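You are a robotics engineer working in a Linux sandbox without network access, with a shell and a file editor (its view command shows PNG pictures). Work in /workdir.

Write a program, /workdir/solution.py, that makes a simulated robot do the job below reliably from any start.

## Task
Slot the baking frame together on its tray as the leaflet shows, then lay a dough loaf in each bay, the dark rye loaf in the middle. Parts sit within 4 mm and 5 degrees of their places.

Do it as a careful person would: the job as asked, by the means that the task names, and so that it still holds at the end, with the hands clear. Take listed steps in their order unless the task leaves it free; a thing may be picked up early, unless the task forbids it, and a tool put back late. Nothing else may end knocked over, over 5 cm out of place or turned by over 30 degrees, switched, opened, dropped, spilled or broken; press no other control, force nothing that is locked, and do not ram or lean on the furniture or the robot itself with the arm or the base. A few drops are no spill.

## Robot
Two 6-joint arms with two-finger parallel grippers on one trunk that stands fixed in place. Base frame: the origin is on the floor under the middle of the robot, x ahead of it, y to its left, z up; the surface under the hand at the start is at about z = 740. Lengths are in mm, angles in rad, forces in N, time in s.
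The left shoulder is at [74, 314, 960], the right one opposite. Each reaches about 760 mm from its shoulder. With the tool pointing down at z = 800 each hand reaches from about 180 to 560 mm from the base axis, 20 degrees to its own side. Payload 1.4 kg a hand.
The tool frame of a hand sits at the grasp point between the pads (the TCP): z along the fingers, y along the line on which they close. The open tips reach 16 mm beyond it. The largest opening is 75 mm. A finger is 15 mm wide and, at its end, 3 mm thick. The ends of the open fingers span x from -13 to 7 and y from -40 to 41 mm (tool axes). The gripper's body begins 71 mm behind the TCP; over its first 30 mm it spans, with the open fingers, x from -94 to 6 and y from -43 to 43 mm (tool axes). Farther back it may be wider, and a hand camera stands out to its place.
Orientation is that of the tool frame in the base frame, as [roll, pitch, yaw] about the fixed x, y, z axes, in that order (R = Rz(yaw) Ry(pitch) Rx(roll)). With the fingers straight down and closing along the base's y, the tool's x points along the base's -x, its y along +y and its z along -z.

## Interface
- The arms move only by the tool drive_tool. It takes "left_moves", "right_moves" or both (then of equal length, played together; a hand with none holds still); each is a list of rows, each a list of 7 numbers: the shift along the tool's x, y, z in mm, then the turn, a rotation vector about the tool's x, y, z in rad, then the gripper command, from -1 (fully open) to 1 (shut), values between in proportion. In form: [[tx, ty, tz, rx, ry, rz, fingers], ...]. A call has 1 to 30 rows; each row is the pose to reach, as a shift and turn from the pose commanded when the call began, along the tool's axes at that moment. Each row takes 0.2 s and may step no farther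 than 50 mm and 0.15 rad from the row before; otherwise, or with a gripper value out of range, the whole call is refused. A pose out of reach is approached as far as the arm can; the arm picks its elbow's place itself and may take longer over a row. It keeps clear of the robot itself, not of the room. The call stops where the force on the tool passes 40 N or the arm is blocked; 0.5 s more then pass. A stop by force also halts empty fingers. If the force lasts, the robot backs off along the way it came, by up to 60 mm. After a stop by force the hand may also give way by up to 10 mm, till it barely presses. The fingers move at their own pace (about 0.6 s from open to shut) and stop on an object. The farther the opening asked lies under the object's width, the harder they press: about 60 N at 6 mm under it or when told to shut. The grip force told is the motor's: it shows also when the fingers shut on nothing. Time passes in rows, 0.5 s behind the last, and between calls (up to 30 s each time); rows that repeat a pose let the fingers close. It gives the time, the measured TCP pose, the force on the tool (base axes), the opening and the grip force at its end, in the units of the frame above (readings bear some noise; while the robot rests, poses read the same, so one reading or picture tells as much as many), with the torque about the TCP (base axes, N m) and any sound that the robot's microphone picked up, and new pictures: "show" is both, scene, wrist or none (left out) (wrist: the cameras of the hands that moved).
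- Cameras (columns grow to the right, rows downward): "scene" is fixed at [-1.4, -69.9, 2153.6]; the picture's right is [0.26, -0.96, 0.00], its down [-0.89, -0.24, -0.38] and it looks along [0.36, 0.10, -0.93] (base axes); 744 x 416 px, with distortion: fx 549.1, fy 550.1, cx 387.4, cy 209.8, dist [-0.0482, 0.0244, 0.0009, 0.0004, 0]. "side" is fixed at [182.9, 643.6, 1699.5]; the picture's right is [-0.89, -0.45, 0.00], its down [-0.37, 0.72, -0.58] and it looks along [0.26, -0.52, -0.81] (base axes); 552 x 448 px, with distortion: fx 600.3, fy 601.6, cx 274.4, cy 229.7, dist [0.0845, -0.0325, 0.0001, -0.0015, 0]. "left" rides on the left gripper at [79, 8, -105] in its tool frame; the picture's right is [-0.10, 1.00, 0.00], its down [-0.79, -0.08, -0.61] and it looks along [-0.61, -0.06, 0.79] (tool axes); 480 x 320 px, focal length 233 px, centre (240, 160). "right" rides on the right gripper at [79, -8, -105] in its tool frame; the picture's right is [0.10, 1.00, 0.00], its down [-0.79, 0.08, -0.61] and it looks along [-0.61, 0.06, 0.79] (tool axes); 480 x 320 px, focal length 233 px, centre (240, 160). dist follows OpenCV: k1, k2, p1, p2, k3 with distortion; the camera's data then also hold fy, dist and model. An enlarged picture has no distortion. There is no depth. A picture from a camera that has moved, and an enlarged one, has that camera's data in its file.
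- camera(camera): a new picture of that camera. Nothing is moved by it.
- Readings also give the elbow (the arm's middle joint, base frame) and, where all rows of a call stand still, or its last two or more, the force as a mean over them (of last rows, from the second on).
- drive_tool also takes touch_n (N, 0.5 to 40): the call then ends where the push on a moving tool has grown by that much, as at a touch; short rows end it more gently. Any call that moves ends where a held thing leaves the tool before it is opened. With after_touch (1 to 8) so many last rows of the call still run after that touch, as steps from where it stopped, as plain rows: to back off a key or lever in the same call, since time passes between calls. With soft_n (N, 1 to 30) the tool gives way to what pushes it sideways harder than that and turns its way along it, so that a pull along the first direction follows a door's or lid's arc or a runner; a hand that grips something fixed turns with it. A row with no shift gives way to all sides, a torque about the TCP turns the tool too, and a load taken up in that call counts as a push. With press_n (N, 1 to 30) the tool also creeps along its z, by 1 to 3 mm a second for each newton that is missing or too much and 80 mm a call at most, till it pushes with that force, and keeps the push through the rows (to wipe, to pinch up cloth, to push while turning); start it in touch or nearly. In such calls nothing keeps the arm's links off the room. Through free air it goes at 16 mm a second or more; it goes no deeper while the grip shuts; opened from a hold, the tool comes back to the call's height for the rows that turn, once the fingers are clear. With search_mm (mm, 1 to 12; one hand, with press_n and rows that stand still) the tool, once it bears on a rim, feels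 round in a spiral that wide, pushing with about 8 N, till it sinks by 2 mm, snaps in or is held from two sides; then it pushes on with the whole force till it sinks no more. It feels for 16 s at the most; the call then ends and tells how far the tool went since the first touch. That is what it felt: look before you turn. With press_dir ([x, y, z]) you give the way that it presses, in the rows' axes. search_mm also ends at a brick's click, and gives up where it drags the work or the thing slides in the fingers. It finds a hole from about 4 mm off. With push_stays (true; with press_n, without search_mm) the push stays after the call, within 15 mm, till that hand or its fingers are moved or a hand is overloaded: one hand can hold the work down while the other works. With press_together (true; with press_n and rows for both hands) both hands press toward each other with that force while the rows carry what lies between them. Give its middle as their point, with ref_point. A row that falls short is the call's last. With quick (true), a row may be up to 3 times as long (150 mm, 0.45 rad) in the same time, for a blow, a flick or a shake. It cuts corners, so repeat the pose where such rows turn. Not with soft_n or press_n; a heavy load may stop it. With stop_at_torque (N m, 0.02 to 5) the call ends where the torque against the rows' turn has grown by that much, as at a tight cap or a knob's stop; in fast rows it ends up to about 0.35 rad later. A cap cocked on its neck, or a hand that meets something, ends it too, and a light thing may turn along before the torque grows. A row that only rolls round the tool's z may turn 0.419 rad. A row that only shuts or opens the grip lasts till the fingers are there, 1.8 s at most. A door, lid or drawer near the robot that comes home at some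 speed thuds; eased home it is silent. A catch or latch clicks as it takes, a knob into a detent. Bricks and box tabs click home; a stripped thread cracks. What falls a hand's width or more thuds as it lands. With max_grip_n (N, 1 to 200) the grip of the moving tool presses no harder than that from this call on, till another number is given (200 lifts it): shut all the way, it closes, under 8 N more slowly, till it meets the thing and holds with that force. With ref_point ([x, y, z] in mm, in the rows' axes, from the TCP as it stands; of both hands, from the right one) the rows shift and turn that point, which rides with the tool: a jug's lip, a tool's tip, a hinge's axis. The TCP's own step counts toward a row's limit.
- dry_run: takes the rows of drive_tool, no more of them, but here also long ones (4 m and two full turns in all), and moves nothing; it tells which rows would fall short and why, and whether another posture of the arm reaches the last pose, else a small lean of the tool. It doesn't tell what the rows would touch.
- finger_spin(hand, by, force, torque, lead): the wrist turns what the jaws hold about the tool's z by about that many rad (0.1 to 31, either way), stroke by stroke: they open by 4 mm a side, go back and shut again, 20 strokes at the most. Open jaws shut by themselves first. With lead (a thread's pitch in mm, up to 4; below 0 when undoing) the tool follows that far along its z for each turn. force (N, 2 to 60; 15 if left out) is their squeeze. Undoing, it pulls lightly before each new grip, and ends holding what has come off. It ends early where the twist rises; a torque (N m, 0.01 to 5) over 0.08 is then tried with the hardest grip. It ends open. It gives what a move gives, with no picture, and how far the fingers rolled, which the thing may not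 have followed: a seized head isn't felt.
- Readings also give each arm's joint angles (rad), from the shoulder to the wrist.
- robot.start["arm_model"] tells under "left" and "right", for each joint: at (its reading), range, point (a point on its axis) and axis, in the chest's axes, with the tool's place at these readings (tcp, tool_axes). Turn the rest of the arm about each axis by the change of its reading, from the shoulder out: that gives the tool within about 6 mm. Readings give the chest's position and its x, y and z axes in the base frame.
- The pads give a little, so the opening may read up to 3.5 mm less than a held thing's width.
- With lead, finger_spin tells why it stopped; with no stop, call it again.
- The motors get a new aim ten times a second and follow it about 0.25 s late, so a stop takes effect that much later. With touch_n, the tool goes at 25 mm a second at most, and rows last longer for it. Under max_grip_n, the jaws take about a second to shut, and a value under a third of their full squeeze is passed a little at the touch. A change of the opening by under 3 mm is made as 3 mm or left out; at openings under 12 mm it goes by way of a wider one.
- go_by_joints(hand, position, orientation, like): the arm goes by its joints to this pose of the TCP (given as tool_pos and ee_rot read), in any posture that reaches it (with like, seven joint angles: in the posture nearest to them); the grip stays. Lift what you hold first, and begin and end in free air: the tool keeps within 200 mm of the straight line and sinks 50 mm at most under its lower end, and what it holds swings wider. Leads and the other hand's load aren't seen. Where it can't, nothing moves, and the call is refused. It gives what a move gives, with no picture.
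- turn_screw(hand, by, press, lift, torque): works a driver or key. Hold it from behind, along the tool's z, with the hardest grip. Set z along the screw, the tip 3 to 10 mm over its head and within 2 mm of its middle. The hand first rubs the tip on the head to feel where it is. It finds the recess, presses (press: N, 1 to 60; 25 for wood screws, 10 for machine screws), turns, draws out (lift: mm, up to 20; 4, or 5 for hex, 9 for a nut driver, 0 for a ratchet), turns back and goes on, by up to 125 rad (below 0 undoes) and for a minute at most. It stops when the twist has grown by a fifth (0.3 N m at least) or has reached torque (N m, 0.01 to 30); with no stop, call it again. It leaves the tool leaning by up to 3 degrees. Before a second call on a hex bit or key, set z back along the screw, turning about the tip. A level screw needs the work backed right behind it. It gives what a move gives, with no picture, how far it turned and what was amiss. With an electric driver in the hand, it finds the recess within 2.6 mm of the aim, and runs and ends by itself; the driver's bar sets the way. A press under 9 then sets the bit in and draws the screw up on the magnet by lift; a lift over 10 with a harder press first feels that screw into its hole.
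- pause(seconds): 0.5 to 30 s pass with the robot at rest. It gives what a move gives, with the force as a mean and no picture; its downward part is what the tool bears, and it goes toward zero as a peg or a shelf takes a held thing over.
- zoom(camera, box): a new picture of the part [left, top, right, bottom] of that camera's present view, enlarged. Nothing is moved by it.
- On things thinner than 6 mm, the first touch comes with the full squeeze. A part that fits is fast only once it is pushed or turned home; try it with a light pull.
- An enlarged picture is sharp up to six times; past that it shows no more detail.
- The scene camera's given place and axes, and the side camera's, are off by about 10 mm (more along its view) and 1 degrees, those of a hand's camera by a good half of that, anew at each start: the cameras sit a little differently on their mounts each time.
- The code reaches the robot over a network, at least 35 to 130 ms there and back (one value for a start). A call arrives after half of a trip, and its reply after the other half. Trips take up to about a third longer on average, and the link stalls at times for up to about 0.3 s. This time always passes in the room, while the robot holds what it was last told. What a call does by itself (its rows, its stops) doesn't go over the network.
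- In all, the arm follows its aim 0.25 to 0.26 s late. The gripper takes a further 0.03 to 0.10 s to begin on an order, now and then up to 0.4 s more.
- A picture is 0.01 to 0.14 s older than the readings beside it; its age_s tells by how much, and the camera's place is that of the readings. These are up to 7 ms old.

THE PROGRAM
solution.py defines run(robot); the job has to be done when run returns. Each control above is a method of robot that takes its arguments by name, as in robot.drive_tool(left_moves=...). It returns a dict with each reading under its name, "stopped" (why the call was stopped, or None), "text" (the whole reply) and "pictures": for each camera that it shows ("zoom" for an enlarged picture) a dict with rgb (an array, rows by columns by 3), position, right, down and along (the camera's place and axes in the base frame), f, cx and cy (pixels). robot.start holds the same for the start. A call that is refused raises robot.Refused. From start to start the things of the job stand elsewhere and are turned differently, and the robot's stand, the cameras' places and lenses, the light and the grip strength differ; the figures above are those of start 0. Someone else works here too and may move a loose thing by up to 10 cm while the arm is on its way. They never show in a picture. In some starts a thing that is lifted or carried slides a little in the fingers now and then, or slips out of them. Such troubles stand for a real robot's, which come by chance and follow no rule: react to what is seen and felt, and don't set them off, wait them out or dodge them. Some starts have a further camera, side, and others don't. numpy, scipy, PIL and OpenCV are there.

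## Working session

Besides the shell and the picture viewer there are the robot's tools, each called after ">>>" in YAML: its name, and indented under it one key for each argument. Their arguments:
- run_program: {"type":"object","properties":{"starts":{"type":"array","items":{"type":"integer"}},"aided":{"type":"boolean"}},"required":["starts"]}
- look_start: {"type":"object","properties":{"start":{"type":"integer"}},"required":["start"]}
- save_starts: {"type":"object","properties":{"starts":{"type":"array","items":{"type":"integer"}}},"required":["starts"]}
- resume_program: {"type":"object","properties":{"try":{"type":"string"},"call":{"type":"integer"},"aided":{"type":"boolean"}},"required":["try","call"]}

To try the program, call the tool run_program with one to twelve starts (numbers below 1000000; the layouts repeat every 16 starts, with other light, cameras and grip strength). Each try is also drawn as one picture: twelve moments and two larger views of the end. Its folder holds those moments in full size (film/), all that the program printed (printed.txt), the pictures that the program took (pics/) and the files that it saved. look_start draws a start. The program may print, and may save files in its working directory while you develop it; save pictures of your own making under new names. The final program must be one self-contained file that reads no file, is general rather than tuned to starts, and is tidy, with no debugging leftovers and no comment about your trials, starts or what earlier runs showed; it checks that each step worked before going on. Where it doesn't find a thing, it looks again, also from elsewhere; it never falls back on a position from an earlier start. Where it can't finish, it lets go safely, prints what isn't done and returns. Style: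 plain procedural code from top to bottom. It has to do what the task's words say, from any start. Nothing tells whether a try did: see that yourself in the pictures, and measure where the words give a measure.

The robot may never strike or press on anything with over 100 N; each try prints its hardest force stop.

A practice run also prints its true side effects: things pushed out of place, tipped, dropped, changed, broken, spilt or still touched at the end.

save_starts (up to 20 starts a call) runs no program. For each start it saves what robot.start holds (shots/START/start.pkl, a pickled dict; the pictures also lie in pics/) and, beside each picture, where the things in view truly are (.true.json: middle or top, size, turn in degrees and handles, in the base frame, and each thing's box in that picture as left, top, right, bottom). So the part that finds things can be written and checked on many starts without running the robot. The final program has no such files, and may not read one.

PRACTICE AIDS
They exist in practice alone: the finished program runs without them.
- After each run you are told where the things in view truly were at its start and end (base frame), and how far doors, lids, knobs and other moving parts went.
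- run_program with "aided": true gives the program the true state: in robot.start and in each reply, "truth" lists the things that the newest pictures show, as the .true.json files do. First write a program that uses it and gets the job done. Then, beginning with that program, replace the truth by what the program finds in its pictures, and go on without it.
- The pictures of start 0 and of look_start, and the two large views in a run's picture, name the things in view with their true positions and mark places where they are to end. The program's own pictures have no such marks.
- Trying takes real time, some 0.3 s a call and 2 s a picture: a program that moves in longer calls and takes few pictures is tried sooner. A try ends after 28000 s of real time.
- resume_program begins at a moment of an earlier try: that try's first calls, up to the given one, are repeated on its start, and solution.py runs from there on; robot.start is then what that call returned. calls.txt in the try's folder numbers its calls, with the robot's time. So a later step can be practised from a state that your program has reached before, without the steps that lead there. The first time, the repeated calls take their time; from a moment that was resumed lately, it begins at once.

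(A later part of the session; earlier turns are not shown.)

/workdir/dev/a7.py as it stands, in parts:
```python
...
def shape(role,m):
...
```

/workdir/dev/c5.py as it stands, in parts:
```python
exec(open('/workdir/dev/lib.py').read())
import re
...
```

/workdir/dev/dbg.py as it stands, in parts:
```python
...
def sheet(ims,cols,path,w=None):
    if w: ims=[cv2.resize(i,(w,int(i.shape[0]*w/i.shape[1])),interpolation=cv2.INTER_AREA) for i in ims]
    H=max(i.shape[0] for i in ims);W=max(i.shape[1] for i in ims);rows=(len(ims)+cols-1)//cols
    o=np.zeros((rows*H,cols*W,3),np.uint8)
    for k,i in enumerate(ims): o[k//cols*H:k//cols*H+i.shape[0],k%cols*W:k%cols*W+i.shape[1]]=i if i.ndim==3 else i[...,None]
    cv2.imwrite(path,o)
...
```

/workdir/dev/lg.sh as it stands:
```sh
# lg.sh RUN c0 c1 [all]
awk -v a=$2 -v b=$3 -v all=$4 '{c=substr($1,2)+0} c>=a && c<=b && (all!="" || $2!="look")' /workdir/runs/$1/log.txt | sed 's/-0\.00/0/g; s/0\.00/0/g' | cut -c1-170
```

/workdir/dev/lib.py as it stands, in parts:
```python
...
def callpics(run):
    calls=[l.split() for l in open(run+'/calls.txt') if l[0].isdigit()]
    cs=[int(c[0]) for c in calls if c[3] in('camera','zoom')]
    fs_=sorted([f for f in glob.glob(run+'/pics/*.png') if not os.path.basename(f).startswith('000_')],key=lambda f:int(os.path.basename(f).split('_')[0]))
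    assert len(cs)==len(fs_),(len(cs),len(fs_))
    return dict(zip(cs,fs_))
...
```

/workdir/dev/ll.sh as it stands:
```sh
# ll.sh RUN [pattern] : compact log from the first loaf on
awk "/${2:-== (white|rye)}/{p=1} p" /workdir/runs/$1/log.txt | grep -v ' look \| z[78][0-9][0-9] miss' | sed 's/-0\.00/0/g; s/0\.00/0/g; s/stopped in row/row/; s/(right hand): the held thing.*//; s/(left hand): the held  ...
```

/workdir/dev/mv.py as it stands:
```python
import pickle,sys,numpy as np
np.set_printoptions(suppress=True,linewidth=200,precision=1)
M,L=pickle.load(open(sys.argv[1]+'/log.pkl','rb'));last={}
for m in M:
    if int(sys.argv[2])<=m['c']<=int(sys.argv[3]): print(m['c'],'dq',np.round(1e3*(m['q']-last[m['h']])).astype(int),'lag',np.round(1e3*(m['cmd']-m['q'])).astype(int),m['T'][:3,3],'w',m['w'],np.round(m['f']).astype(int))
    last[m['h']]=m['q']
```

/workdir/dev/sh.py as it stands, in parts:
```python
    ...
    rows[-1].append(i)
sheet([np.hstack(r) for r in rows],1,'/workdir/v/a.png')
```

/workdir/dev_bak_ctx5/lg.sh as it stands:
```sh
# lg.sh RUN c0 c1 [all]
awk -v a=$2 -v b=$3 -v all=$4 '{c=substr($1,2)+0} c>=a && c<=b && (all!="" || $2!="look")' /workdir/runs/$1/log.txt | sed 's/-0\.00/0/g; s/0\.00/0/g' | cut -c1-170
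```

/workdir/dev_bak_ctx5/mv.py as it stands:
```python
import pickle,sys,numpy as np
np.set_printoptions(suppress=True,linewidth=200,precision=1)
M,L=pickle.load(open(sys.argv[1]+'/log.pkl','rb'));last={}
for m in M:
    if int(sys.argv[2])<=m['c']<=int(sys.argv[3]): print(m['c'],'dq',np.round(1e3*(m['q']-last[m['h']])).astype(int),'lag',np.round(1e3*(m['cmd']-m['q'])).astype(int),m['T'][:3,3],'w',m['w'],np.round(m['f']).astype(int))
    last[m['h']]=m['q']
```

>>> run_program:
  starts: [108,107,109,110,111,112,118,120]

```text
start 108: the program ran to its end; ended at 819 s after 497 calls; force stops 0; side effects: none; picture: runs/022_start108/film.png
truly, at the start (base frame, mm): frame baking tray middle [478.0, -84.0, 748.0], turned -97.0 degrees; long frame side middle [646.0, -115.0, 767.0], turned -95.0 degrees; long frame side middle [690.0, -92.0, 767.0], turned -90.0 degrees; frame cross board middle [544.0, 129.0, 767.0], turned -2.0 degrees; frame cross board middle [565.0, 178.0, 767.0], turned 2.0 degrees; frame cross board middle [604.0, 248.0, 767.0], turned -5.0 degrees; frame cross board middle [513.0, 339.0, 767.0], turned 25.0 degrees; rye dough loaf middle [392.0, -478.0, 765.0], turned -80.0 degrees; white dough loaf middle [456.0, -341.0, 771.0], turned -77.0 degrees; white dough loaf middle [694.0, -362.0, 767.0], turned -107.0 degrees; floured loaf board middle [541.0, -398.0, 746.0], turned -84.0 degrees
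truly, at the end (base frame, mm): frame baking tray middle [478.0, -84.0, 748.0], turned -97.0 degrees; long frame side middle [541.0, -91.0, 771.0], turned -97.0 degrees; long frame side middle [414.0, -77.0, 771.0], turned -97.0 degrees; frame cross board middle [462.0, -216.0, 772.0], turned -6.0 degrees; frame cross board middle [483.0, -41.0, 772.0], turned -6.0 degrees; frame cross board middle [472.0, -128.0, 771.0], turned -6.0 degrees; frame cross board middle [493.0, 47.0, 772.0], turned -6.0 degrees; rye dough loaf middle [477.0, -83.0, 763.0], turned -6.0 degrees; white dough loaf middle [487.0, 2.0, 763.0], turned -7.0 degrees; white dough loaf middle [469.0, -171.0, 763.0], turned 173.0 degrees
The frame is together and the loaves are in their bays.
calls 497 real 861

start 107: the program ran to its end; ended at 1997 s after 1259 calls; force stops 0; side effects: none; picture: runs/022_start107/film.png
truly, at the start (base frame, mm): frame baking tray middle [307.0, -78.0, 748.0], turned -93.0 degrees; long frame side middle [473.0, -95.0, 767.0], turned -81.0 degrees; long frame side middle [543.0, -47.0, 767.0], turned -89.0 degrees; frame cross board middle [304.0, 168.0, 767.0], turned 15.0 degrees; frame cross board middle [365.0, 231.0, 767.0], turned -9.0 degrees; frame cross board middle [341.0, 297.0, 767.0], turned -2.0 degrees; frame cross board middle [279.0, 385.0, 767.0], turned 37.0 degrees; rye dough loaf middle [162.0, -447.0, 759.0], turned 2.0 degrees; white dough loaf middle [309.0, -290.0, 766.0], turned -174.0 degrees; white dough loaf middle [447.0, -437.0, 771.0], turned 55.0 degrees; floured loaf board middle [344.0, -388.0, 746.0], turned -83.0 degrees
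truly, at the end (base frame, mm): frame baking tray middle [307.0, -78.0, 748.0], turned -93.0 degrees; long frame side middle [374.0, -77.0, 771.0], turned -93.0 degrees; long frame side middle [247.0, -70.0, 771.0], turned -93.0 degrees; frame cross board middle [305.0, -205.0, 772.0], turned -3.0 degrees; frame cross board middle [313.0, -30.0, 771.0], turned -3.0 degrees; frame cross board middle [309.0, -118.0, 772.0], turned -3.0 degrees; frame cross board middle [317.0, 58.0, 771.0], turned -3.0 degrees; rye dough loaf middle [162.0, -447.0, 759.0], turned 2.0 degrees; white dough loaf middle [312.0, 10.0, 763.0], turned 176.0 degrees; white dough loaf middle [309.0, -162.0, 763.0], turned -2.0 degrees; floured loaf board middle [344.0, -388.0, 746.0], turned -83.0 degrees
Not in place: the long side -64 mm from the tray's middle; the long side +64 mm from the tray's middle; the cross board -132 mm from the tray's middle; the cross board -44 mm from the tray's middle; the cross board +44 mm from the tray's middle; the cross board +132 mm from the tray's middle; the rye loaf +0 mm from the tray's middle; the white loaf -88 mm from the tray's middle.
calls 1259 real 2061

start 109: the program ran to its end; ended at 1306 s after 807 calls; force stops 0; side effects: none; picture: runs/022_start109/film.png
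truly, at the start (base frame, mm): frame baking tray middle [314.0, -106.0, 748.0], turned -87.0 degrees; long frame side middle [473.0, -71.0, 767.0], turned -97.0 degrees; long frame side middle [580.0, -114.0, 767.0], turned -80.0 degrees; frame cross board middle [348.0, 122.0, 767.0], turned -9.0 degrees; frame cross board middle [401.0, 187.0, 767.0], turned -7.0 degrees; frame cross board middle [436.0, 245.0, 767.0], turned -1.0 degrees; frame cross board middle [364.0, 318.0, 767.0], turned -19.0 degrees; rye dough loaf middle [259.0, -450.0, 766.0], turned -11.0 degrees; white dough loaf middle [222.0, -350.0, 759.0], turned -87.0 degrees; white dough loaf middle [526.0, -433.0, 771.0], turned 142.0 degrees; floured loaf board middle [435.0, -460.0, 746.0], turned -109.0 degrees; baking frame leaflet middle [739.0, 9.0, 873.0], turned -94.0 degrees
truly, at the end (base frame, mm): frame baking tray middle [314.0, -106.0, 748.0], turned -87.0 degrees; long frame side middle [379.0, -102.0, 771.0], turned -87.0 degrees; long frame side middle [252.0, -109.0, 771.0], turned -87.0 degrees; frame cross board middle [323.0, -237.0, 772.0], turned 3.0 degrees; frame cross board middle [313.0, -62.0, 771.0], turned 4.0 degrees; frame cross board middle [318.0, -150.0, 772.0], turned 3.0 degrees; frame cross board middle [308.0, 26.0, 771.0], turned 4.0 degrees; rye dough loaf middle [315.0, -106.0, 763.0], turned 3.0 degrees; white dough loaf middle [320.0, -193.0, 763.0], turned 4.0 degrees; white dough loaf middle [309.0, -16.0, 763.0], turned -177.0 degrees; floured loaf board middle [435.0, -460.0, 746.0], turned -109.0 degrees
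The frame is together and the loaves are in their bays.
calls 807 real 1398

start 110: the program ran to its end; ended at 829 s after 526 calls; force stops 0; side effects: none; picture: runs/022_start110/film.png
truly, at the start (base frame, mm): frame baking tray middle [424.0, 68.0, 748.0], turned -81.0 degrees; long frame side middle [594.0, 77.0, 767.0], turned -93.0 degrees; long frame side middle [671.0, 54.0, 767.0], turned -81.0 degrees; frame cross board middle [577.0, 282.0, 767.0], turned 1.0 degrees; frame cross board middle [543.0, 340.0, 767.0], turned -8.0 degrees; frame cross board middle [463.0, 397.0, 767.0], turned -1.0 degrees; frame cross board middle [518.0, 471.0, 767.0], turned 10.0 degrees; rye dough loaf middle [369.0, -354.0, 771.0], turned 107.0 degrees; white dough loaf middle [454.0, -293.0, 771.0], turned -96.0 degrees; white dough loaf middle [615.0, -287.0, 766.0], turned -131.0 degrees; floured loaf board middle [454.0, -293.0, 746.0], turned -91.0 degrees
truly, at the end (base frame, mm): frame baking tray middle [424.0, 68.0, 748.0], turned -81.0 degrees; long frame side middle [487.0, 78.0, 771.0], turned -82.0 degrees; long frame side middle [362.0, 60.0, 771.0], turned -82.0 degrees; frame cross board middle [406.0, 199.0, 771.0], turned 8.0 degrees; frame cross board middle [418.0, 112.0, 771.0], turned 8.0 degrees; frame cross board middle [431.0, 25.0, 772.0], turned 8.0 degrees; frame cross board middle [444.0, -61.0, 772.0], turned 8.0 degrees; rye dough loaf middle [423.0, 68.0, 763.0], turned -171.0 degrees; white dough loaf middle [412.0, 153.0, 763.0], turned -171.0 degrees; white dough loaf middle [437.0, -18.0, 763.0], turned -171.0 degrees; floured loaf board middle [454.0, -293.0, 746.0], turned -91.0 degrees
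The frame is together and the loaves are in their bays.
calls 526 real 849

start 111: the program ran to its end; ended at 662 s after 412 calls; force stops 0; side effects: none; picture: runs/022_start111/film.png
truly, at the start (base frame, mm): frame baking tray middle [430.0, -109.0, 748.0], turned 73.0 degrees; long frame side middle [597.0, -112.0, 767.0], turned -90.0 degrees; long frame side middle [649.0, -72.0, 767.0], turned -94.0 degrees; frame cross board middle [508.0, 132.0, 767.0], turned 3.0 degrees; frame cross board middle [495.0, 188.0, 767.0], turned -9.0 degrees; frame cross board middle [511.0, 250.0, 767.0], turned -7.0 degrees; frame cross board middle [512.0, 322.0, 767.0], turned 7.0 degrees; rye dough loaf middle [314.0, -384.0, 759.0], turned -92.0 degrees; white dough loaf middle [577.0, -395.0, 771.0], turned 114.0 degrees; white dough loaf middle [691.0, -371.0, 759.0], turned 166.0 degrees; floured loaf board middle [508.0, -417.0, 746.0], turned -82.0 degrees
truly, at the end (base frame, mm): frame baking tray middle [430.0, -109.0, 748.0], turned 73.0 degrees; long frame side middle [491.0, -127.0, 771.0], turned -107.0 degrees; long frame side middle [370.0, -90.0, 771.0], turned -107.0 degrees; frame cross board middle [392.0, -234.0, 772.0], turned -17.0 degrees; frame cross board middle [418.0, -151.0, 771.0], turned -17.0 degrees; frame cross board middle [443.0, -66.0, 771.0], turned -17.0 degrees; frame cross board middle [469.0, 18.0, 771.0], turned -17.0 degrees; rye dough loaf middle [429.0, -108.0, 763.0], turned -17.0 degrees; white dough loaf middle [456.0, -24.0, 763.0], turned 163.0 degrees; white dough loaf middle [404.0, -192.0, 763.0], turned 163.0 degrees; floured loaf board middle [508.0, -417.0, 746.0], turned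 -82.0 degrees
The frame is together and the loaves are in their bays.
calls 412 real 711

start 112: the program ran to its end; ended at 886 s after 537 calls; force stops 0; side effects: none; picture: runs/022_start112/film.png
truly, at the start (base frame, mm): frame baking tray middle [451.0, 9.0, 748.0], turned -95.0 degrees; long frame side middle [605.0, 34.0, 767.0], turned -92.0 degrees; long frame side middle [651.0, 73.0, 767.0], turned -88.0 degrees; frame cross board middle [465.0, 236.0, 767.0], turned 2.0 degrees; frame cross board middle [426.0, 304.0, 767.0], turned 0.0 degrees; frame cross board middle [476.0, 346.0, 767.0], turned 4.0 degrees; frame cross board middle [486.0, 422.0, 767.0], turned 18.0 degrees; rye dough loaf middle [386.0, -242.0, 771.0], turned -83.0 degrees; white dough loaf middle [543.0, -290.0, 771.0], turned 139.0 degrees; white dough loaf middle [703.0, -278.0, 759.0], turned 150.0 degrees; floured loaf board middle [515.0, -283.0, 746.0], turned -86.0 degrees
truly, at the end (base frame, mm): frame baking tray middle [451.0, 9.0, 748.0], turned -95.0 degrees; long frame side middle [515.0, 3.0, 771.0], turned -96.0 degrees; long frame side middle [389.0, 16.0, 771.0], turned -96.0 degrees; frame cross board middle [439.0, -122.0, 771.0], turned -6.0 degrees; frame cross board middle [447.0, -35.0, 771.0], turned -6.0 degrees; frame cross board middle [456.0, 53.0, 772.0], turned -6.0 degrees; frame cross board middle [465.0, 140.0, 771.0], turned -6.0 degrees; rye dough loaf middle [450.0, 9.0, 763.0], turned -5.0 degrees; white dough loaf middle [459.0, 96.0, 763.0], turned -5.0 degrees; white dough loaf middle [442.0, -80.0, 763.0], turned 175.0 degrees
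The frame is together and the loaves are in their bays.
calls 537 real 880

start 118: the program ran to its end; ended at 1490 s after 914 calls; force stops 0; side effects: none; picture: runs/022_start118/film.png
truly, at the start (base frame, mm): frame baking tray middle [464.0, -71.0, 748.0], turned -90.0 degrees; long frame side middle [609.0, -122.0, 767.0], turned -92.0 degrees; long frame side middle [647.0, -77.0, 767.0], turned -91.0 degrees; frame cross board middle [428.0, 139.0, 767.0], turned 1.0 degrees; frame cross board middle [537.0, 195.0, 767.0], turned 1.0 degrees; frame cross board middle [544.0, 252.0, 767.0], turned 5.0 degrees; frame cross board middle [533.0, 313.0, 767.0], turned 13.0 degrees; rye dough loaf middle [354.0, -498.0, 771.0], turned 105.0 degrees; white dough loaf middle [469.0, -428.0, 771.0], turned -77.0 degrees; white dough loaf middle [635.0, -387.0, 759.0], turned -76.0 degrees; floured loaf board middle [469.0, -428.0, 746.0], turned -72.0 degrees
truly, at the end (base frame, mm): frame baking tray middle [465.0, -75.0, 748.0], turned -89.0 degrees; long frame side middle [529.0, -73.0, 771.0], turned -89.0 degrees; long frame side middle [402.0, -75.0, 771.0], turned -89.0 degrees; frame cross board middle [468.0, -206.0, 771.0], turned 1.0 degrees; frame cross board middle [466.0, -118.0, 772.0], turned 1.0 degrees; frame cross board middle [465.0, -30.0, 771.0], turned 1.0 degrees; frame cross board middle [463.0, 58.0, 771.0], turned 1.0 degrees; rye dough loaf middle [465.0, -75.0, 763.0], turned -179.0 degrees; white dough loaf middle [464.0, 13.0, 763.0], turned 1.0 degrees; white dough loaf middle [468.0, -157.0, 764.0], turned -165.0 degrees; floured loaf board middle [469.0, -428.0, 746.0], turned -72.0 degrees
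Not in place: the white loaf -88 mm from the tray's middle.
calls 914 real 1508

start 120: the program ran to its end; ended at 733 s after 434 calls; force stops 0; side effects: none; picture: runs/022_start120/film.png
truly, at the start (base frame, mm): frame baking tray middle [410.0, 50.0, 748.0], turned -90.0 degrees; long frame side middle [549.0, 40.0, 767.0], turned -89.0 degrees; long frame side middle [584.0, 86.0, 767.0], turned -91.0 degrees; frame cross board middle [386.0, 294.0, 767.0], turned 2.0 degrees; frame cross board middle [495.0, 340.0, 767.0], turned 3.0 degrees; frame cross board middle [413.0, 379.0, 767.0], turned 0.0 degrees; frame cross board middle [356.0, 475.0, 767.0], turned 10.0 degrees; rye dough loaf middle [258.0, -139.0, 759.0], turned 81.0 degrees; white dough loaf middle [470.0, -231.0, 771.0], turned 62.0 degrees; white dough loaf middle [576.0, -321.0, 771.0], turned 127.0 degrees; floured loaf board middle [461.0, -301.0, 746.0], turned -95.0 degrees
truly, at the end (base frame, mm): frame baking tray middle [410.0, 50.0, 748.0], turned -90.0 degrees; long frame side middle [474.0, 48.0, 771.0], turned -90.0 degrees; long frame side middle [347.0, 50.0, 771.0], turned -90.0 degrees; frame cross board middle [411.0, 5.0, 772.0], turned -1.0 degrees; frame cross board middle [411.0, 93.0, 771.0], turned -1.0 degrees; frame cross board middle [411.0, -83.0, 772.0], turned -1.0 degrees; frame cross board middle [411.0, 181.0, 771.0], turned -1.0 degrees; rye dough loaf middle [410.0, 49.0, 763.0], turned 178.0 degrees; white dough loaf middle [410.0, 138.0, 763.0], turned 0.0 degrees; white dough loaf middle [409.0, -39.0, 763.0], turned 178.0 degrees
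The frame is together and the loaves are in their bays.
calls 434 real 776
```

```bash
cd /workdir; sh dev/ll.sh 022_start107 "== long" 420 | cut -c1-420; sh dev/ll.sh 022_start118 "== white" 420
```

```text
c28   long -63.5 R0(u-0 t-0); gm 1.5; in hand [2.9 0 2.9 | -0 -2.5 -0.3] w11.6; left at [0.2 -0.3 -0 | 0 0 0.0];
c70   long 63.5 R3(u20 t16 l-6); gm 2.0; in hand [3.5 -0.1 3.4 | -0 -1.9 -0.1] w11.6; PUT FAILED; in hand [2.8 -0.1 5.4 | 0 -3.2 -0.2] w11.6; PUT FAILED; in hand [3.3 -0.1 2.2 | 0 -4.1 -0.2] w11.6; left at [-0.2 0.4 -0 | 0 0 -0.6];
c188   long 63.5 L0(u-0 t-0); gm 1.5; in hand [2.6 0 0.8 | -0.1 -1.2 -0.0] w11.6; left at [0.4 0 -0 | 0 0 -0.1];
c238   cross -132 R4(u-15 t16 l6); gm 4.2; in hand [-0.2 -0 0.9 | 0.2 0.2 0.0] w11.6; stray cross 155/257 -> 224/258 [2.2 -0 1.4 | 0 -3.4 -0.0]; stray long 95/320 -> 236/319 [2.4 -4.8 0 | 0 -0 1.1]; stray long 54/318 -> 286/368 [1.3 -8.9 -0 | 0 0 -0.0]; seated [2 -0.1 22.1 | -0.1 -6 -0.0]; PUT FAILED; in hand [2.7 0.1 -0.9 | 0.2 -4.6 -0.0] w11.6; seated [-0.7 0.2 8.5 | -0 -2.6 -0.0]; PUT FAILED; in hand [4.6 0.2 -1.8
c374   long -63.5 R0(u-0 t-0); gm 1.3; in hand [1.1 -0 0.1 | -0.1 -0.6 -0.0] w11.6; left at [-0.8 -0.2 0 | 0 0 -0.2];
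c405   long 63.5 L0(u-0 t-0); gm 1.6; in hand [1.9 0.1 -0.4 | -0.1 -2 -0.1] w11.6; left at [-0.7 -0.2 -0 | 0 0 0.2];
c444   long -63.5 R0(u-0 t-0); gm 0.6; in hand [1.3 0.1 1.2 | 0 -1.2 -0.2] w11.6; left at [0.1 0 0 | 0 0 0.1];
c477   long 63.5 L0(u-0 t-0); gm 1.0; in hand [2.1 0.2 0.6 | -0 -1.3 -0.0] w11.6; left at [0.3 -1.1 -0 | 0 0 -0.2];
c518   long -63.5 R0(u-0 t-0); gm 0.8; in hand [1.8 0 0.2 | 0 -0.4 -0.1] w11.6; left at [-0.2 -0.2 0 | 0 0 0.3];
c554   long 63.5 L0(u-0 t-0); gm 0.8; in hand [2.4 0.1 1.1 | -0.1 -1 -0.1] w11.6; left at [-0.4 0.1 -0 | 0 0 0.0];
c588   long -63.5 R0(u-0 t-0); gm 1.5; in hand [1.7 -0 -0.2 | 0 -0.7 -0.0] w11.6; left at [0.3 0.2 0 | 0 0 0.1];
c621   cross -132 R0(u20 t-8); gm 0.8; in hand [0.2 -0 0.5 | 0 -0 -0.1] w11.6; seated [-0.7 -0.2 0.8 | -0 0 -0.0]; left at [0.5 -0.2 0 | 0 0 -0.0];
c655   cross -44 L1(u5 t8); gm 1.4; in hand [3.8 -0.1 1.9 | 0 -0.3 0.0] w11.6; stray cross 68/122 -> 106/129 [-4.5 0.1 -0.8 | -0 -0.3 0]; seated [0.4 0.1 0.6 | -0.2 -0.1 -0.0]; left at [0.5 0.2 0 | 0 0 -0.2];
c717   cross 44 L0(u20 t-0); gm 1.3; in hand [0.7 0 2 | 0.1 -0 0.0] w11.6; seated [0.3 0.3 0.3 | -0 -0.2 0.0]; left at [-1.2 0.5 -0 | 0 0 0.1];
c750   cross 132 L0(u20 t-8); gm 1.4; in hand [-0.5 0 2.3 | 0 0.4 -0.0] w11.6; stray cross 58/105 -> 88/100 [-4.1 -0 -0.4 | 0 0.3 -0.0]; seated [1 -0.3 28.2 | -0.1 0.1 -0.0]; PUT FAILED; in hand [-6 0 2.7 | 0 1.4 0.0] w11.6; seated [-1.7 0.8 1.7 | 0 0.2 0.1]; left at [1.9 -0.8 0 | 0 0 0.2];
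c827   drag R0(u20 t-8)[-2 0.3 0 | 0 -0 0.8]; gm 1.0; inspect l(1.6 -7.5 2.7) l(-2.1 -3 -0.1) c(-1 -0.4 -0.0) c(-1.1 -0.7 0.5) c(-1.1 -0.8 0.5) c(-1.5 -1.1 0.5) w(inf inf inf) r(inf inf inf) w(inf inf in;
c861   drag L0(u20 t-0)[-1.5 -1.1 0 | 0 0 0.4]; gm 0.4; stray long 65/179 -> 70/170 [-0.5 3.8 0 | 0 0 1.3]; inspect l(0.3 -3.7 4.1) l(-0.3 -2.6 0.1) c(-1.1 0.4 0.4) c(-0.9 -0 0.2) c(-3 -0.1 0.2) c(-0.2 -0.4 0.1) w(inf inf inf) r(inf inf inf) w(inf inf inf);
c894   drag R0(u20 t-8)[-1.1 0.4 0 | 0 0 0.4]; gm 1.1; stray long 86/207 -> 94/208 [0.3 -3 0 | 0 0 -1.1]; inspect l(0.9 -6.9 2.8) l(0.6 -2.5 -0.1) c(-0.6 -0.3 -0.3) c(-0.7 -0.3 0.0) c(-0.8 -0.4 0.0) c(-0.3 -0.6 -0.1) w(inf inf inf) r(inf inf inf) w(inf in;
c923   drag R0(u20 t-8)[-0.6 -0.3 0 | 0 0 -0.3]; gm 1.7; stray long 90/209 -> 102/214 [0.2 -0.9 0 | 0 0 -0.3]; inspect l(1.2 -6.9 2.7) l(1 -2.5 -0.1) c(-0.5 -0.3 0.0) c(-0.6 -0.5 -0.2) c(-0.9 -0.6 -0.2) c(-0.3 -0.9 -0.2) w(inf inf inf) r(inf inf inf) w(inf inf;
c951   white 88 R0(u4 t-0); gm 1.3; stray long 135/261 -> 126/264 [-0 -1.2 0 | 0 0 -0.4]; in hand [-0.1 0 -1.3 | 0 -0.3 -0.6] w45.2; stray long 125/251 -> 116/255 [0.1 0.7 0 | 0 0 0.3]; stray long 77/199 -> 67/202 [-0.3 -1.4 0 | 0 0 -0.5]; PUT FAILED; stray long 132/261 -> 127/261 [-0 -1 0 | 0 0 -0.2]; in hand [-1 -0.1 -0.2 | 0 1.1 -0.7] w45.2; stray long 116/247 -> 113/251 [0.5 1 0 | 0 0 0.4]; stray long 77/198 -> 4
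c1003   rye 0 X;
c1008   detour R28(u2 t-8 l42) (270 -440 752.0) yaw 157.5; SEARCH;
c1018   rye 0 X;
c1022   detour X (294.4 -108.8 756.0) yaw 176.0;
c1022   rye 0 X;
c1026   detour X (294.4 -108.8 756.0) yaw 176.0;
c1026   rye 0 X;
c1030   detour X (294.4 -108.8 756.0) yaw 176.0;
c1030   rye 0 X;
c1034   detour X (294.4 -108.8 756.0) yaw 176.0;
c1034   rye 0 X;
c1038   detour X (294.4 -108.8 756.0) yaw 176.0;
c1038   rye 0 X;
c1042   detour X (294.4 -108.8 756.0) yaw 176.0;
c1042   rye 0 X;
c1046   detour X (294.4 -108.8 756.0) yaw 176.0;
c1046   white -88 R0(u4 t-0); gm 1.7; stray long 140/290 -> 124/269 [-3.2 0.4 0 | 0 0 -0.1]; in hand [0.3 -0 1.8 | 0 0.4 0.9] w45.2; stray long 123/268 -> 107/254 [-3 0.5 0 | 0 0 -0.1]; stray long 108/203 -> 107/204 [0.1 0.1 0 | 0 0 0.0]; left at [0.4 0.1 0 | 0 0 0.6]; inspect l(1.5 -7 2.7) l(2.2 -2.5 -0.1) c(-0.6 -1.1 -0.3) c(-0.7 -2.1 -0.6) c(-1 -1.8 -0.2) c(-0.5 -1.7 -0.5) w(-0.3 -1.3 -2.0) r(inf inf inf) w(-3.3 ;
c1086   nudge R5(u6 t8)[0.4 0.5 0 | 0 0 0.9]; nudge miss [0.4 -0.2 -0 | -0 0 -0.1]; STOPPED row 16; nudged [0.4 -0.2 -0.4 | -0.1 -0.3 -0.1] w46.6; inspect l(1.9 -6.9 2.7) l(2.2 -2.6 -0.1) c(-0.5 -1.4 -0.2) c(-0.9 -2.5 -0.4) c(-1.6 -1.7 -0.2) c(-0.5 -1.9 -0.4) w(-0.2 -1.3 -2.2) r(inf inf inf) w(-;
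c1105   nudge R4(u6 t8)[0.4 0.4 0 | 0 0 1.0]; nudge miss [0.7 -0.8 -1.2 | 0.5 0.4 0.0]; STOPPED row 16; nudged [-1.6 -0.2 -1.4 | 0.5 0.1 0.0] w46.6; inspect l(2.4 -7 2.8) l(2.9 -2.8 -0.1) c(-0.8 -2.8 -0.2) c(-1.1 -3.4 -0.4) c(-2.3 -2.8 -0.3) c(-0.4 -3 -0.4) w(-0.2 -1.4 -2.3) r(inf inf inf) w(-3.7 ;
c1133   nudge R5(u6 t8)[0.3 0.4 0 | 0 0 0.9]; nudge miss [0.7 -0.1 -0.4 | 0.1 -0 0.1]; STOPPED row 16; nudged [0.1 -0.5 1 | 0.1 -0.2 0.0] w46.0; inspect l(2.9 -7 2.8) l(3.5 -2.8 -0.1) c(-0.7 -2.7 -0.1) c(-1.2 -3.9 -0.3) c(-2.6 -3.1 -0.2) c(-0.5 -3.3 -0.4) w(-0.2 -1.3 -2.3) r(inf inf inf) w(-4.;
c1153   nudge R4(u6 t8)[-0.1 0.4 0 | 0 0 0.7]; nudge miss [0.7 -0.5 -0.1 | 0.1 -0 0.2]; nudged [-0.1 -0.5 0.2 | 0.1 -0.2 -0.2] w46.8; inspect l(3.3 -7.4 2.9) l(3.5 -3.2 0.1) c(-1.4 -2.7 -0.0) c(-1.7 -3.9 -0.2) c(-2.7 -3.3 -0.1) c(-0.6 -3.5 -0.3) w(-0.2 -1.4 -2.4) r(inf inf inf) w(-4;
c1173   nudge R4(u11 t8)[0.1 0.5 0 | 0 0 0.9]; nudge miss [0.1 -0.6 -1.4 | 0.1 0 -0.0]; STOPPED row 16; nudged [0 0.1 -1.8 | 0.2 -0.1 -0.2] w45.2; inspect l(3.8 -8 3.1) l(3.7 -3.7 0.2) c(-2.2 -3.7 0.2) c(-2.2 -4.2 -0.1) c(-2.9 -3.5 -0.0) c(-0.7 -3.8 -0.1) w(-0.3 -1.5 -2.3) r(inf inf inf) w(-5 -3;
c1199   nudge R5(u11 t8)[0.4 0.2 0 | 0 0 0.8]; nudge miss [0.4 -0.1 -0.3 | 0 0 -0.1]; STOPPED row 16; nudged [0.5 -0.3 1.4 | -0 0.1 -0.0] w46.0; inspect l(4.2 -8.2 3.2) l(3.9 -3.8 0.3) c(-2.7 -3.4 0.3) c(-2.4 -4.5 -0.0) c(-3 -3.8 0.0) c(-0.7 -4 -0.1) w(-0.3 -1.5 -2.3) r(inf inf inf) w(-5.3 -3.;
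c1218   nudge R4(u11 t8)[0.3 0.4 0 | 0 0 0.6]; nudge miss [0.1 -0.8 -0.7 | 0.3 0.3 -0.0]; nudged [-0.8 -0.5 -1.8 | 0.2 -0.4 -0.1] w46.4; inspect l(4.7 -8.4 3.2) l(4.2 -3.9 0.3) c(-2.8 -4.7 0.3) c(-2.4 -4.4 0.0) c(-3.1 -4.5 0.1) c(-0.8 -4.6 -0.1) w(-0.4 -1.4 -2.4) r(inf inf inf) w(-5.9 ;
c1240   nudge R5(u11 t8)[-0 0.1 0 | 0 0 0.4]; nudge miss [0.2 -0.7 -0.2 | -0 -0.2 -0.0]; STOPPED row 16; nudged [-0.1 0 -0.2 | -0.1 -0.7 -0.1] w46.6; inspect l(5.2 -8.5 3.2) l(4.6 -4 0.3) c(-3.2 -4.9 0.3) c(-2.7 -5.5 0.0) c(-3.2 -5 0.1) c(-0.8 -5.1 0.0) w(-0.3 -1.3 -2.5) r(inf inf inf) w(-6.3 -4.6 ; FINAL l(5.2 -8.5 3.2) l(4.6 -4 0.3) c(-3.2 -4.9 0.3) c(-2.7 -5.5 0.0) c(-3.2 -5 0.1) c(-0.8 -5.1 0.0) w(-0.3 -1.3 -2.5)


c375   white 88 R1(u7 t16); gm 1.5; in hand [-1.3 -0 0.6 | 0 2.2 -0.9] w45.6; left at [0.5 -0.2 0 | 0 0 -0.2];
c416   rye 0 R0(u6 t8); gm 0.7; in hand [0.7 -0 1.5 | 0 -1.5 0.0] w45.9; left at [0.4 0.4 0 | 0 0 -0.5];
c447   white -88 X;
c452   detour R6(u1 t-16 l-12) (510 -410 752.0) yaw 45.0; gm 5.6; in hand [-3.1 -1.3 -9.6 | 0 1.6 0.8] w44.6; left at [1.1 2.6 1.8 | 15.4 -0.9 -2.5];
c484   white -88 R0(u4 t-0); gm 0.5; STOPPED row 10; DROPPED width 21.7; SEARCH; found white 0.9 0.8 (474.9 -275.6 752.4) yaw -0.8 tilt -0.5 4.4; examined white 174/199 (474.8 -272.4 752.5) yaw -1 tilt -1.8 14.8;
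c508   white -88 R0(u4 t-0); gm 1.6; STOPPED row 5; DROPPED width 10.8; SEARCH; found white 1 0.8 (479.9 -275 745.4) yaw -1.5 tilt -1.7 0.4; examined white 181/201 (478.7 -271.8 751.8) yaw -3.4 tilt -1.6 17.2;
c533   white -88 R3(u7 t16); gm 1.7; STOPPED row 6; PUT FAILED; in hand [-4.3 -0.2 -8.2 | 0 -2.2 3.1] w33.2; left at [-3 -2.3 10.6 | -6.2 -3.1 -2.3];
c596   drag R3(u40 t-0)[-0.3 -3.9 0.2 | 0 0 -0.5]; inspect l(1 -4.4 1.9) l(4.5 -0.7 -0.1) c(-0.5 -4.4 -0.3) c(-1 -4.7 -0.4) c(-1.1 -4.5 -0.3) c(-1.3 -4.7 -0.2) w(-0.7 -1 0.3) r(-0.2 -0.5 -1.0) w(inf i;
c617   drag L1(u20 t8)[-1.3 -4.7 -0 | 0 0 -0.2]; gm 1.8; inspect l(-0.2 -0.7 0.2) l(-0.3 -0.2 0.2) c(-0.3 0.1 0.0) c(-0.6 0.2 0.0) c(-0.4 0.1 -0.1) c(-0.2 0.3 0.1) w(-0.7 -1.2 0.7) r(-0.2 -0.7 -1.1) w(inf i;
c663   nudge R5(u-1 t8)[-2.6 -4.2 11.6 | -9.3 -2 -3.2]; nudge miss [3.8 -1 -0.1 | 0.2 1.4 0.0]; nudged [-2.2 -0.4 -0.6 | -0.1 0.8 0.2] w37.2; examined white 152/156 (481.9 -167.2 754.8) yaw 10.9 tilt -0.3 14.7;
c692   nudge R5(u-1 t8)[-2.8 -7.6 10.8 | -14.7 -1.6 10.4]; nudge miss [4.7 -0.7 -0.9 | 0.3 1.3 -0.1]; nudged [-2.3 1.3 0.7 | -0 0.4 -0.2] w45.9; examined white 146/153 (480.3 -168.3 754.7) yaw 13.7 tilt -0.3 17.6; inspect l(-0.1 -0.7 0.2) l(-0.4 -0.1 0.2) c(-0.5 0 0.1) c(-0.8 -0.5 0.2) c(-0.4 0.3 -0.0) c(-0.1 -0.3 0.1) w(-0.7 -1.1 0.6) r(-0.2 -0.6 -0.8) w(inf i;
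c731   nudge R5(u-1 t8)[-1.3 -6.9 11 | -17.9 -2.4 13.1]; nudge miss [6.6 0.4 -2.4 | 0.4 1.9 -0.1]; inspect l(0.1 -0.8 0.2) l(-0.3 -0.2 0.2) c(-0.6 -0.1 0.1) c(-0.9 -0.7 0.2) c(-0.4 0.1 -0.0) c(-0.1 -0.2 0.1) w(-0.7 -1.2 0.7) r(-0.1 -0.5 -0.9) w(inf;
c750   nudge R5(u-1 t8)[-1.3 -7.1 10.9 | -18.9 -2.7 12.8]; nudge miss [5.1 -0.5 -2.3 | 0.2 1.5 -0.1]; inspect l(0.1 -0.8 0.3) l(-0.2 -0.3 0.2) c(-0.7 -0.2 0.1) c(-1 -0.7 0.2) c(-0.4 0 -0.0) c(-0.1 -0.2 0.1) w(-0.7 -1.2 0.8) r(-0.1 -0.6 -0.9) w(inf inf;
c769   nudge R5(u-1 t8)[-1.3 -7.4 11 | -20 -2.8 12.8]; nudge miss [4.3 -0.1 -2.5 | 0.2 1.1 -0.1]; nudged [-1.8 0.4 -0.8 | 0.4 0 0.4] w44.3; inspect l(0.3 -0.8 0.2) l(-0 -0.1 0.2) c(-0.8 -0.6 -0.0) c(-0.6 -0.9 0.2) c(-0.4 -0.2 -0.0) c(-0.1 -0.2 0.1) w(-0.7 -1.3 0.9) r(-0.1 -0.5 -0.7) w(inf;
c795   nudge R6(u-1 t8)[-1.8 -8 11.2 | -20.5 -3 12.9]; nudge miss [4.9 -0.4 -0.5 | 0.3 1.6 -0.2]; nudged [-2.8 0.5 0.7 | 0.3 1 0.4] w45.9; inspect l(0.3 -0.8 0.3) l(0.1 -0.1 0.2) c(-0.8 -0.9 0.0) c(-0.5 -0.9 0.2) c(-0.4 -0.5 -0.0) c(-0.1 -0.5 0.1) w(-0.7 -1.3 1.0) r(-0.1 -0.6 -0.8) w(inf;
c821   nudge R6(u-1 t8)[-2.1 -8.6 11.2 | -21.2 -3.2 13.2]; nudge miss [6.7 -0.7 -0.5 | 0.2 2.4 0]; inspect l(0.5 -1 0.3) l(0.2 -0.2 0.2) c(-1 -0.7 0.1) c(-0.7 -1.1 0.2) c(-0.4 -0.5 -0.0) c(-0 -0.5 0.1) w(-0.7 -1.3 1.0) r(-0.1 -0.5 -0.8) w(inf inf i;
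c839   nudge R6(u-1 t8)[-2.2 -8.8 11.1 | -22.2 -3.3 13.3]; nudge miss [3.8 -0.5 -0.5 | 0 1.3 0.0]; nudged [-2.7 0.8 0.7 | -0.2 1.1 0.3] w45.9; inspect l(0.6 -1 0.3) l(0.3 -0.2 0.3) c(-1.1 -0.7 0.1) c(-0.6 -1.3 0.2) c(-0.4 -0.9 -0.0) c(-0 -0.7 0.1) w(-0.7 -1.3 1.0) r(-0.2 -0.5 -0.9) w(inf inf;
c865   nudge R5(u-1 t8)[-1.2 -9.4 11 | -21.9 -3.2 13.8]; nudge miss [5.5 -0.4 -1.9 | 0.3 1.7 0.0]; inspect l(0.6 -1.2 0.4) l(0.1 -0.5 0.4) c(-1.7 -0.5 0.2) c(-1 -1 0.3) c(-0.4 -0.8 -0.0) c(-0 -0.7 0.1) w(-0.7 -1.3 1.0) r(-0.3 -0.5 -1.1) w(inf inf i;
c887   nudge R5(u-1 t8)[-1.1 -9.8 10.9 | -22.8 -3.3 14.1]; nudge miss [4.3 -0.9 -1.8 | 0.1 1.7 -0.1]; nudged [-2.3 1.3 -0.3 | -0.1 1.1 0.9] w46.8; inspect l(1.4 -1.1 0.4) l(0.6 -0.4 0.4) c(-1.6 -1.5 0.2) c(-0.7 -2 0.3) c(-0.4 -1.3 0.1) c(0 -1.2 0.2) w(-0.7 -1.3 1.1) r(-0.3 -0.5 -1.1) w(inf inf i; FINAL l(1.4 -1.1 0.4) l(0.6 -0.4 0.4) c(-1.6 -1.5 0.2) c(-0.7 -2 0.3) c(-0.4 -1.3 0.1) c(0 -1.2 0.2) w(-0.7 -1.3 1.1) r(-0
```

```bash
cd /workdir; sh dev/lg.sh 022_start118 452 560 1 | cut -c1-110; python dev/mv.py runs/022_start118 458 470;  python dev/mv.py runs/022_start118 491 497
```

```text
c452 == detour R6(u1 t-16 l-12) (510.0 -410.0 752.0) yaw 45.00 tilt 0.0 0.0
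c457   look 43/43 78/78 56/56 r d[0.5 0.3 -0.1 | -0.03 0.02 -0.02] w:0.94
c459   look 51/52 r d[-0.4 -0.3 -0.1 | 0.01 0 -0.02]
c463   look 61/61 r d[-0.1 -0.1 -0.3 | 0 0.01 0]
c467 grip miss 5.6
c473   look 8/8 141/163 183/199 r d[0.1 -0.2 -0.2 | -0.24 -0.18 0.08] w:0.76
c473 in hand [-3.1 -1.3 -9.6 | 0.09 1.65 0.80] w44.6
c477   look 5/5 66/85 88/92 r d[0.3 -0.8 0.1 | -0.08 -0.06 0.02]
c484   look 32/32 88/88 151/154 r d[-0.1 -0.4 -0.0 | 0.13 0 0.03] w:0.94
c484 left at [1.1 2.6 1.8 | 15.44 -0.94 -2.52]
c484 == white -88.0 R0(u4 t-0)
c488   look 22/22 90/90 252/286 r d[0.5 0.2 0.0 | -0.12 -0.15 -0.08] w:0.94
c490   look 203/220 r d[0.4 -0.2 0.4 | 0.07 -0.01 0.01]
c492   look 121/124 r d[0.2 -0.2 0.3 | 0.09 0.04 -0.01]
c492 grip miss 0.5
c495 STOPPED stopped in row 10 (right hand): the held thing left the tool; the commanded
c495 DROPPED width 21.7
c496 SEARCH
c502 found white 0.98 0.88 (474.9 -275.6 752.4) yaw -0.83 tilt -0.5 4.4
c506   look 285/316 r d[-0.7 0.4 -0.1 | 0.04 0.01 0.11]
c508   look 371/395 r d[0.0 1.0 0.7 | 0.01 0.30 -0.26]
c508   look 44/56 76/76 20/32 33/33 w:0.94
c508 examined white 174/199 (474.8 -272.4 752.5) yaw -1.09 tilt -1.8 14.8
c508 == white -88.0 R0(u4 t-0)
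c512   look 90/95 358/413 388/425 r d[-1.0 -0.5 -0.2 | 0.11 -0.08 0.15] w:0.94
c514   look 369/411 r d[0.1 -0.2 -0.1 | 0.03 0 -0.01]
c516   look 341/365 r d[0.1 -0.5 -0.1 | 0.04 -0.04 -0.02]
c517 grip miss 1.6
c519 STOPPED stopped in row 5 (right hand): the held thing left the tool; the commanded 
c519 DROPPED width 10.8
c521 SEARCH
c527 found white 1.08 0.81 (479.9 -275.0 745.4) yaw -1.53 tilt -1.7 0.4
c531   look 294/326 r d[0.2 0.4 -0.2 | -0.07 0.08 0.09]
c533   look 379/400 r d[0.1 0.7 0.0 | -0.04 0.07 -0.25]
c533   look 48/56 78/78 20/32 33/33 w:0.94
c533 examined white 181/201 (478.7 -271.8 751.8) yaw -3.42 tilt -1.6 17.2
c533 == white -88.0 R3(u7 t16)
c537   look 64/73 406/473 352/379 r d[0.4 -0.5 0.1 | 0.11 0 0.11] w:0.94
c539   look 341/373 r d[0.1 -0.2 -0.1 | 0 0.04 -0.01]
c541   look 326/365 r d[-0.3 0.6 -0.5 | -0.07 -0.08 -0.03]
c542 grip miss 1.7
c544 STOPPED stopped in row 6 (right hand): the held thing left the tool; the commanded 
c544 PUT FAILED
c552   look 307/319 816/890 392/448 r d[0.1 -0.0 0.4 | 0.13 -0.03 0.13] w:0.62
c552 in hand [-4.3 -0.2 -8.2 | 0.03 -2.20 3.11] w33.2
c558   look 321/332 696/781 405/442 r d[1.0 0.8 0.3 | 0.04 0.07 -0.01]
c558 z788 miss 0.9 [-0.8 -0.4 -0.2 | -0.73 -0.17 0.19]
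458 dq [-18  89 -22 -70  45  18] lag [ -7  25 -16 -12  11   7] [ 634.9 -392.3  813.2] w 59.5 [-11   1   1]
460 dq [  1  -2   1  14 -16  -6] lag [ -1  -5  -8   4 -13  -9] [ 631.8 -393.4  813.9] w 59.5 [-6  0 -1]
461 dq [ -8  -1   2 -11  21   0] lag [-7 -6 -8 -5  9  0] [ 633.8 -395.   813.8] w 59.5 [2 1 0]
462 dq [-10 107 -64 -47  -1   9] lag [-11  38 -25 -11  13  14] [ 642.2 -401.   776.8] w 59.5 [-14   2   3]
464 dq [-14 -12  11  -3  45  19] lag [-12   4 -17   3  20  15] [ 643.  -401.9  777.5] w 59.5 [8 1 1]
465 dq [ 13  -7  26 -26 -35  -3] lag [  0  -1   6 -13  -4 -10] [ 643.  -400.5  777.2] w 59.5 [11  0  1]
466 dq [-15  -3  -5   7  40   7] lag [-12  -5  -1  -7  24  10] [ 643.2 -402.   776.8] w 59.5 [4 2 0]
467 dq [ 12  -4  16 -19 -33  -7] lag [  3  -4  14 -18 -10  -8] [ 643.6 -400.8  777.6] w 59.5 [10  0  0]
468 dq [ 0  0  1 -1 -2 -5] lag [  3  -4  13 -16  -8  -3] [ 643.4 -401.2  777.4] w 44.6 [ 5 -1  0]
469 dq [  -1  -67 -270  338    0    0] lag [ 0  8 -9 -5 -8  1] [ 644.4 -401.5  877.7] w 44.6 [-11   0  -1]
470 dq [    5  -162   297   185  -173 -1062] lag [ -7 -33  -5  13 -24  -8] [ 508.  -407.6  880. ] w 44.6 [11  0 -2]
491 dq [   1   58   50 -106   -5    2] lag [  6  23  11 -10 -12  -2] [ 509.  -415.   782.4] w 69.8 [-1  0  3]
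493 dq [ 1  4 11 -9 -7  0] lag [ 5 19  0 -1 -5 -2] [ 506.8 -415.7  778.2] w 48.4 [ 0 -1  2]
494 dq [  -1  -92 -199  291    0    0] lag [  0 -37 -27  15  -5   0] [ 506.4 -416.   869.3] w 48.4 [ 2 -1 -4]
495 dq [ 273  -83  132  -49    9 -726] lag [ 171   45  -62   26   19 -459] [ 485.5 -266.9  874.4] w 21.7 [ 0  0 -1]
495 dq [  4  13 -21   8  -4  -7] lag [ 4  0  4  4 -3 -8] [172.8 542.9 970.3] w 28.5 [1 0 0]
495 dq [0 0 0 0 0 0] lag [ 171   45  -62   26   19 -459] [ 485.5 -266.9  874.4] w 21.7 [ 0  0 -1]
496 dq [0 0 0 0 0 0] lag [0 0 0 0 0 0] [ 485.5 -267.   874.4] w 33.8 [0 0 1]
497 dq [0 0 0 0 0 0] lag [0 0 0 0 0 0] [ 485.5 -267.   874.4] w 33.8 [1 0 1]
```

```bash
cd /workdir; cat > dev/pc.py <<'E'
# pc.py RUN c[:x0,y0,x1,y1] ... raw pictures -> v/a.png
exec(open('/workdir/dev/lib.py').read())
P=callpics('/workdir/runs/'+sys.argv[1]);ims=[]
for a in sys.argv[2:]:
    c,*b=a.split(':');i=cv2.imread(P[int(c)])
    if b: x0,y0,x1,y1=map(int,b[0].split(','));i=i[y0:y1,x0:x1]
    i=cv2.resize(i,(int(i.shape[1]*250/i.shape[0]),250),interpolation=cv2.INTER_CUBIC);cv2.putText(i,c,(3,14),0,.5,(0,0,255));ims.append(i)
rows=[[]]
for i in ims:
    if sum(j.shape[1] for j in rows[-1])+i.shape[1]>1300 and rows[-1]: rows.append([])
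    rows[-1].append(i)
sheet([np.hstack(r) for r in rows],1,'/workdir/v/a.png')
E
B=140,40,380,240; python dev/pc.py 022_start118 463:$B 477:$B 484:$B 490:$B 492:$B 514:$B 541:$B 552:$B 511 550; python dev/mv.py runs/022_start118 478 481; python dev/mv.py runs/022_start118 515 519;  python dev/mv.py runs/022_start118 540 546
```

```text
478 dq [  5  41  28 -59  -4  -5] lag [  5  20   2  -2 -27  -8] [ 508.7 -404.8  791.2] w 44.6 [-1 -1  3]
479 dq [  0   2  -1   1 -16  -2] lag [  5  18   3  -4 -11  -6] [ 508.2 -406.8  791.9] w 63.5 [-2 -2  2]
480 dq [ 25 -46 -80 133   4 -32] lag [ 11 -31 -16   7   7  -7] [ 510.  -394.5  831.3] w 63.5 [ 1 -1 -4]
481 dq [ -1 -33 -38  61  -2   2] lag [  1 -21 -30  17   0  -2] [ 510.5 -395.3  856.1] w 63.5 [ 0  0 -4]
515 dq [  -2   69   68 -128    6    4] lag [ 2 21  9 -9  5  7] [ 471.  -276.9  776.7] w 69.1 [-2  1  3]
517 dq [ 0 -4  0 -2  0  0] lag [  0 -35  -2  -8   0   0] [ 471.6 -277.1  777.5] w 69.1 [ 4 -1 -3]
518 dq [  0 -12   1  -7   1  -2] lag [  0 -23  -3  -2  -1   2] [ 475.1 -276.6  781.7] w 36.3 [5 0 0]
519 dq [  0 -40 -26  48  16  -2] lag [   0 -114 -182  272  -14    2] [ 478.7 -273.6  804.5] w 10.8 [3 2 4]
519 dq [0 0 0 0 0 0] lag [0 0 0 0 0 0] [172.8 542.9 970.4] w 28.5 [0 0 0]
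519 dq [0 0 0 0 0 0] lag [   0 -114 -182  272  -14    2] [ 478.7 -273.6  804.5] w 10.8 [3 2 4]
540 dq [  -5  132   -6 -124    0   -2] lag [ -7  17 -13 -14  -9  -7] [ 470.1 -276.8  775.7] w 70.7 [-7  0  2]
542 dq [  0  -1   1 -13  -9  -3] lag [ -1  -3  -1  -7  -9 -14] [ 473.3 -277.4  776.5] w 70.7 [ 0 -1  0]
543 dq [-1 -1 -2  2 -3 -7] lag [ 0 -1  2 -9 -6 -8] [ 474.  -277.9  777.4] w 40.0 [-1  0  1]
544 dq [  2 -49 -21  70  -4   0] lag [  -3 -148 -153  258    5    1] [ 473.6 -278.4  799.3] w 33.2 [1 0 0]
544 dq [0 0 0 0 0 0] lag [0 0 0 0 0 0] [172.8 542.9 970.4] w 28.5 [0 0 0]
544 dq [0 0 0 0 0 0] lag [  -3 -148 -153  258    5    1] [ 473.6 -278.4  799.3] w 33.2 [1 0 0]
545 dq [  -1 -121 -123  243    2    0] lag [  0 -29 -29  17  -1   1] [ 473.1 -278.2  873.5] w 33.2 [ 0  0 -4]
```

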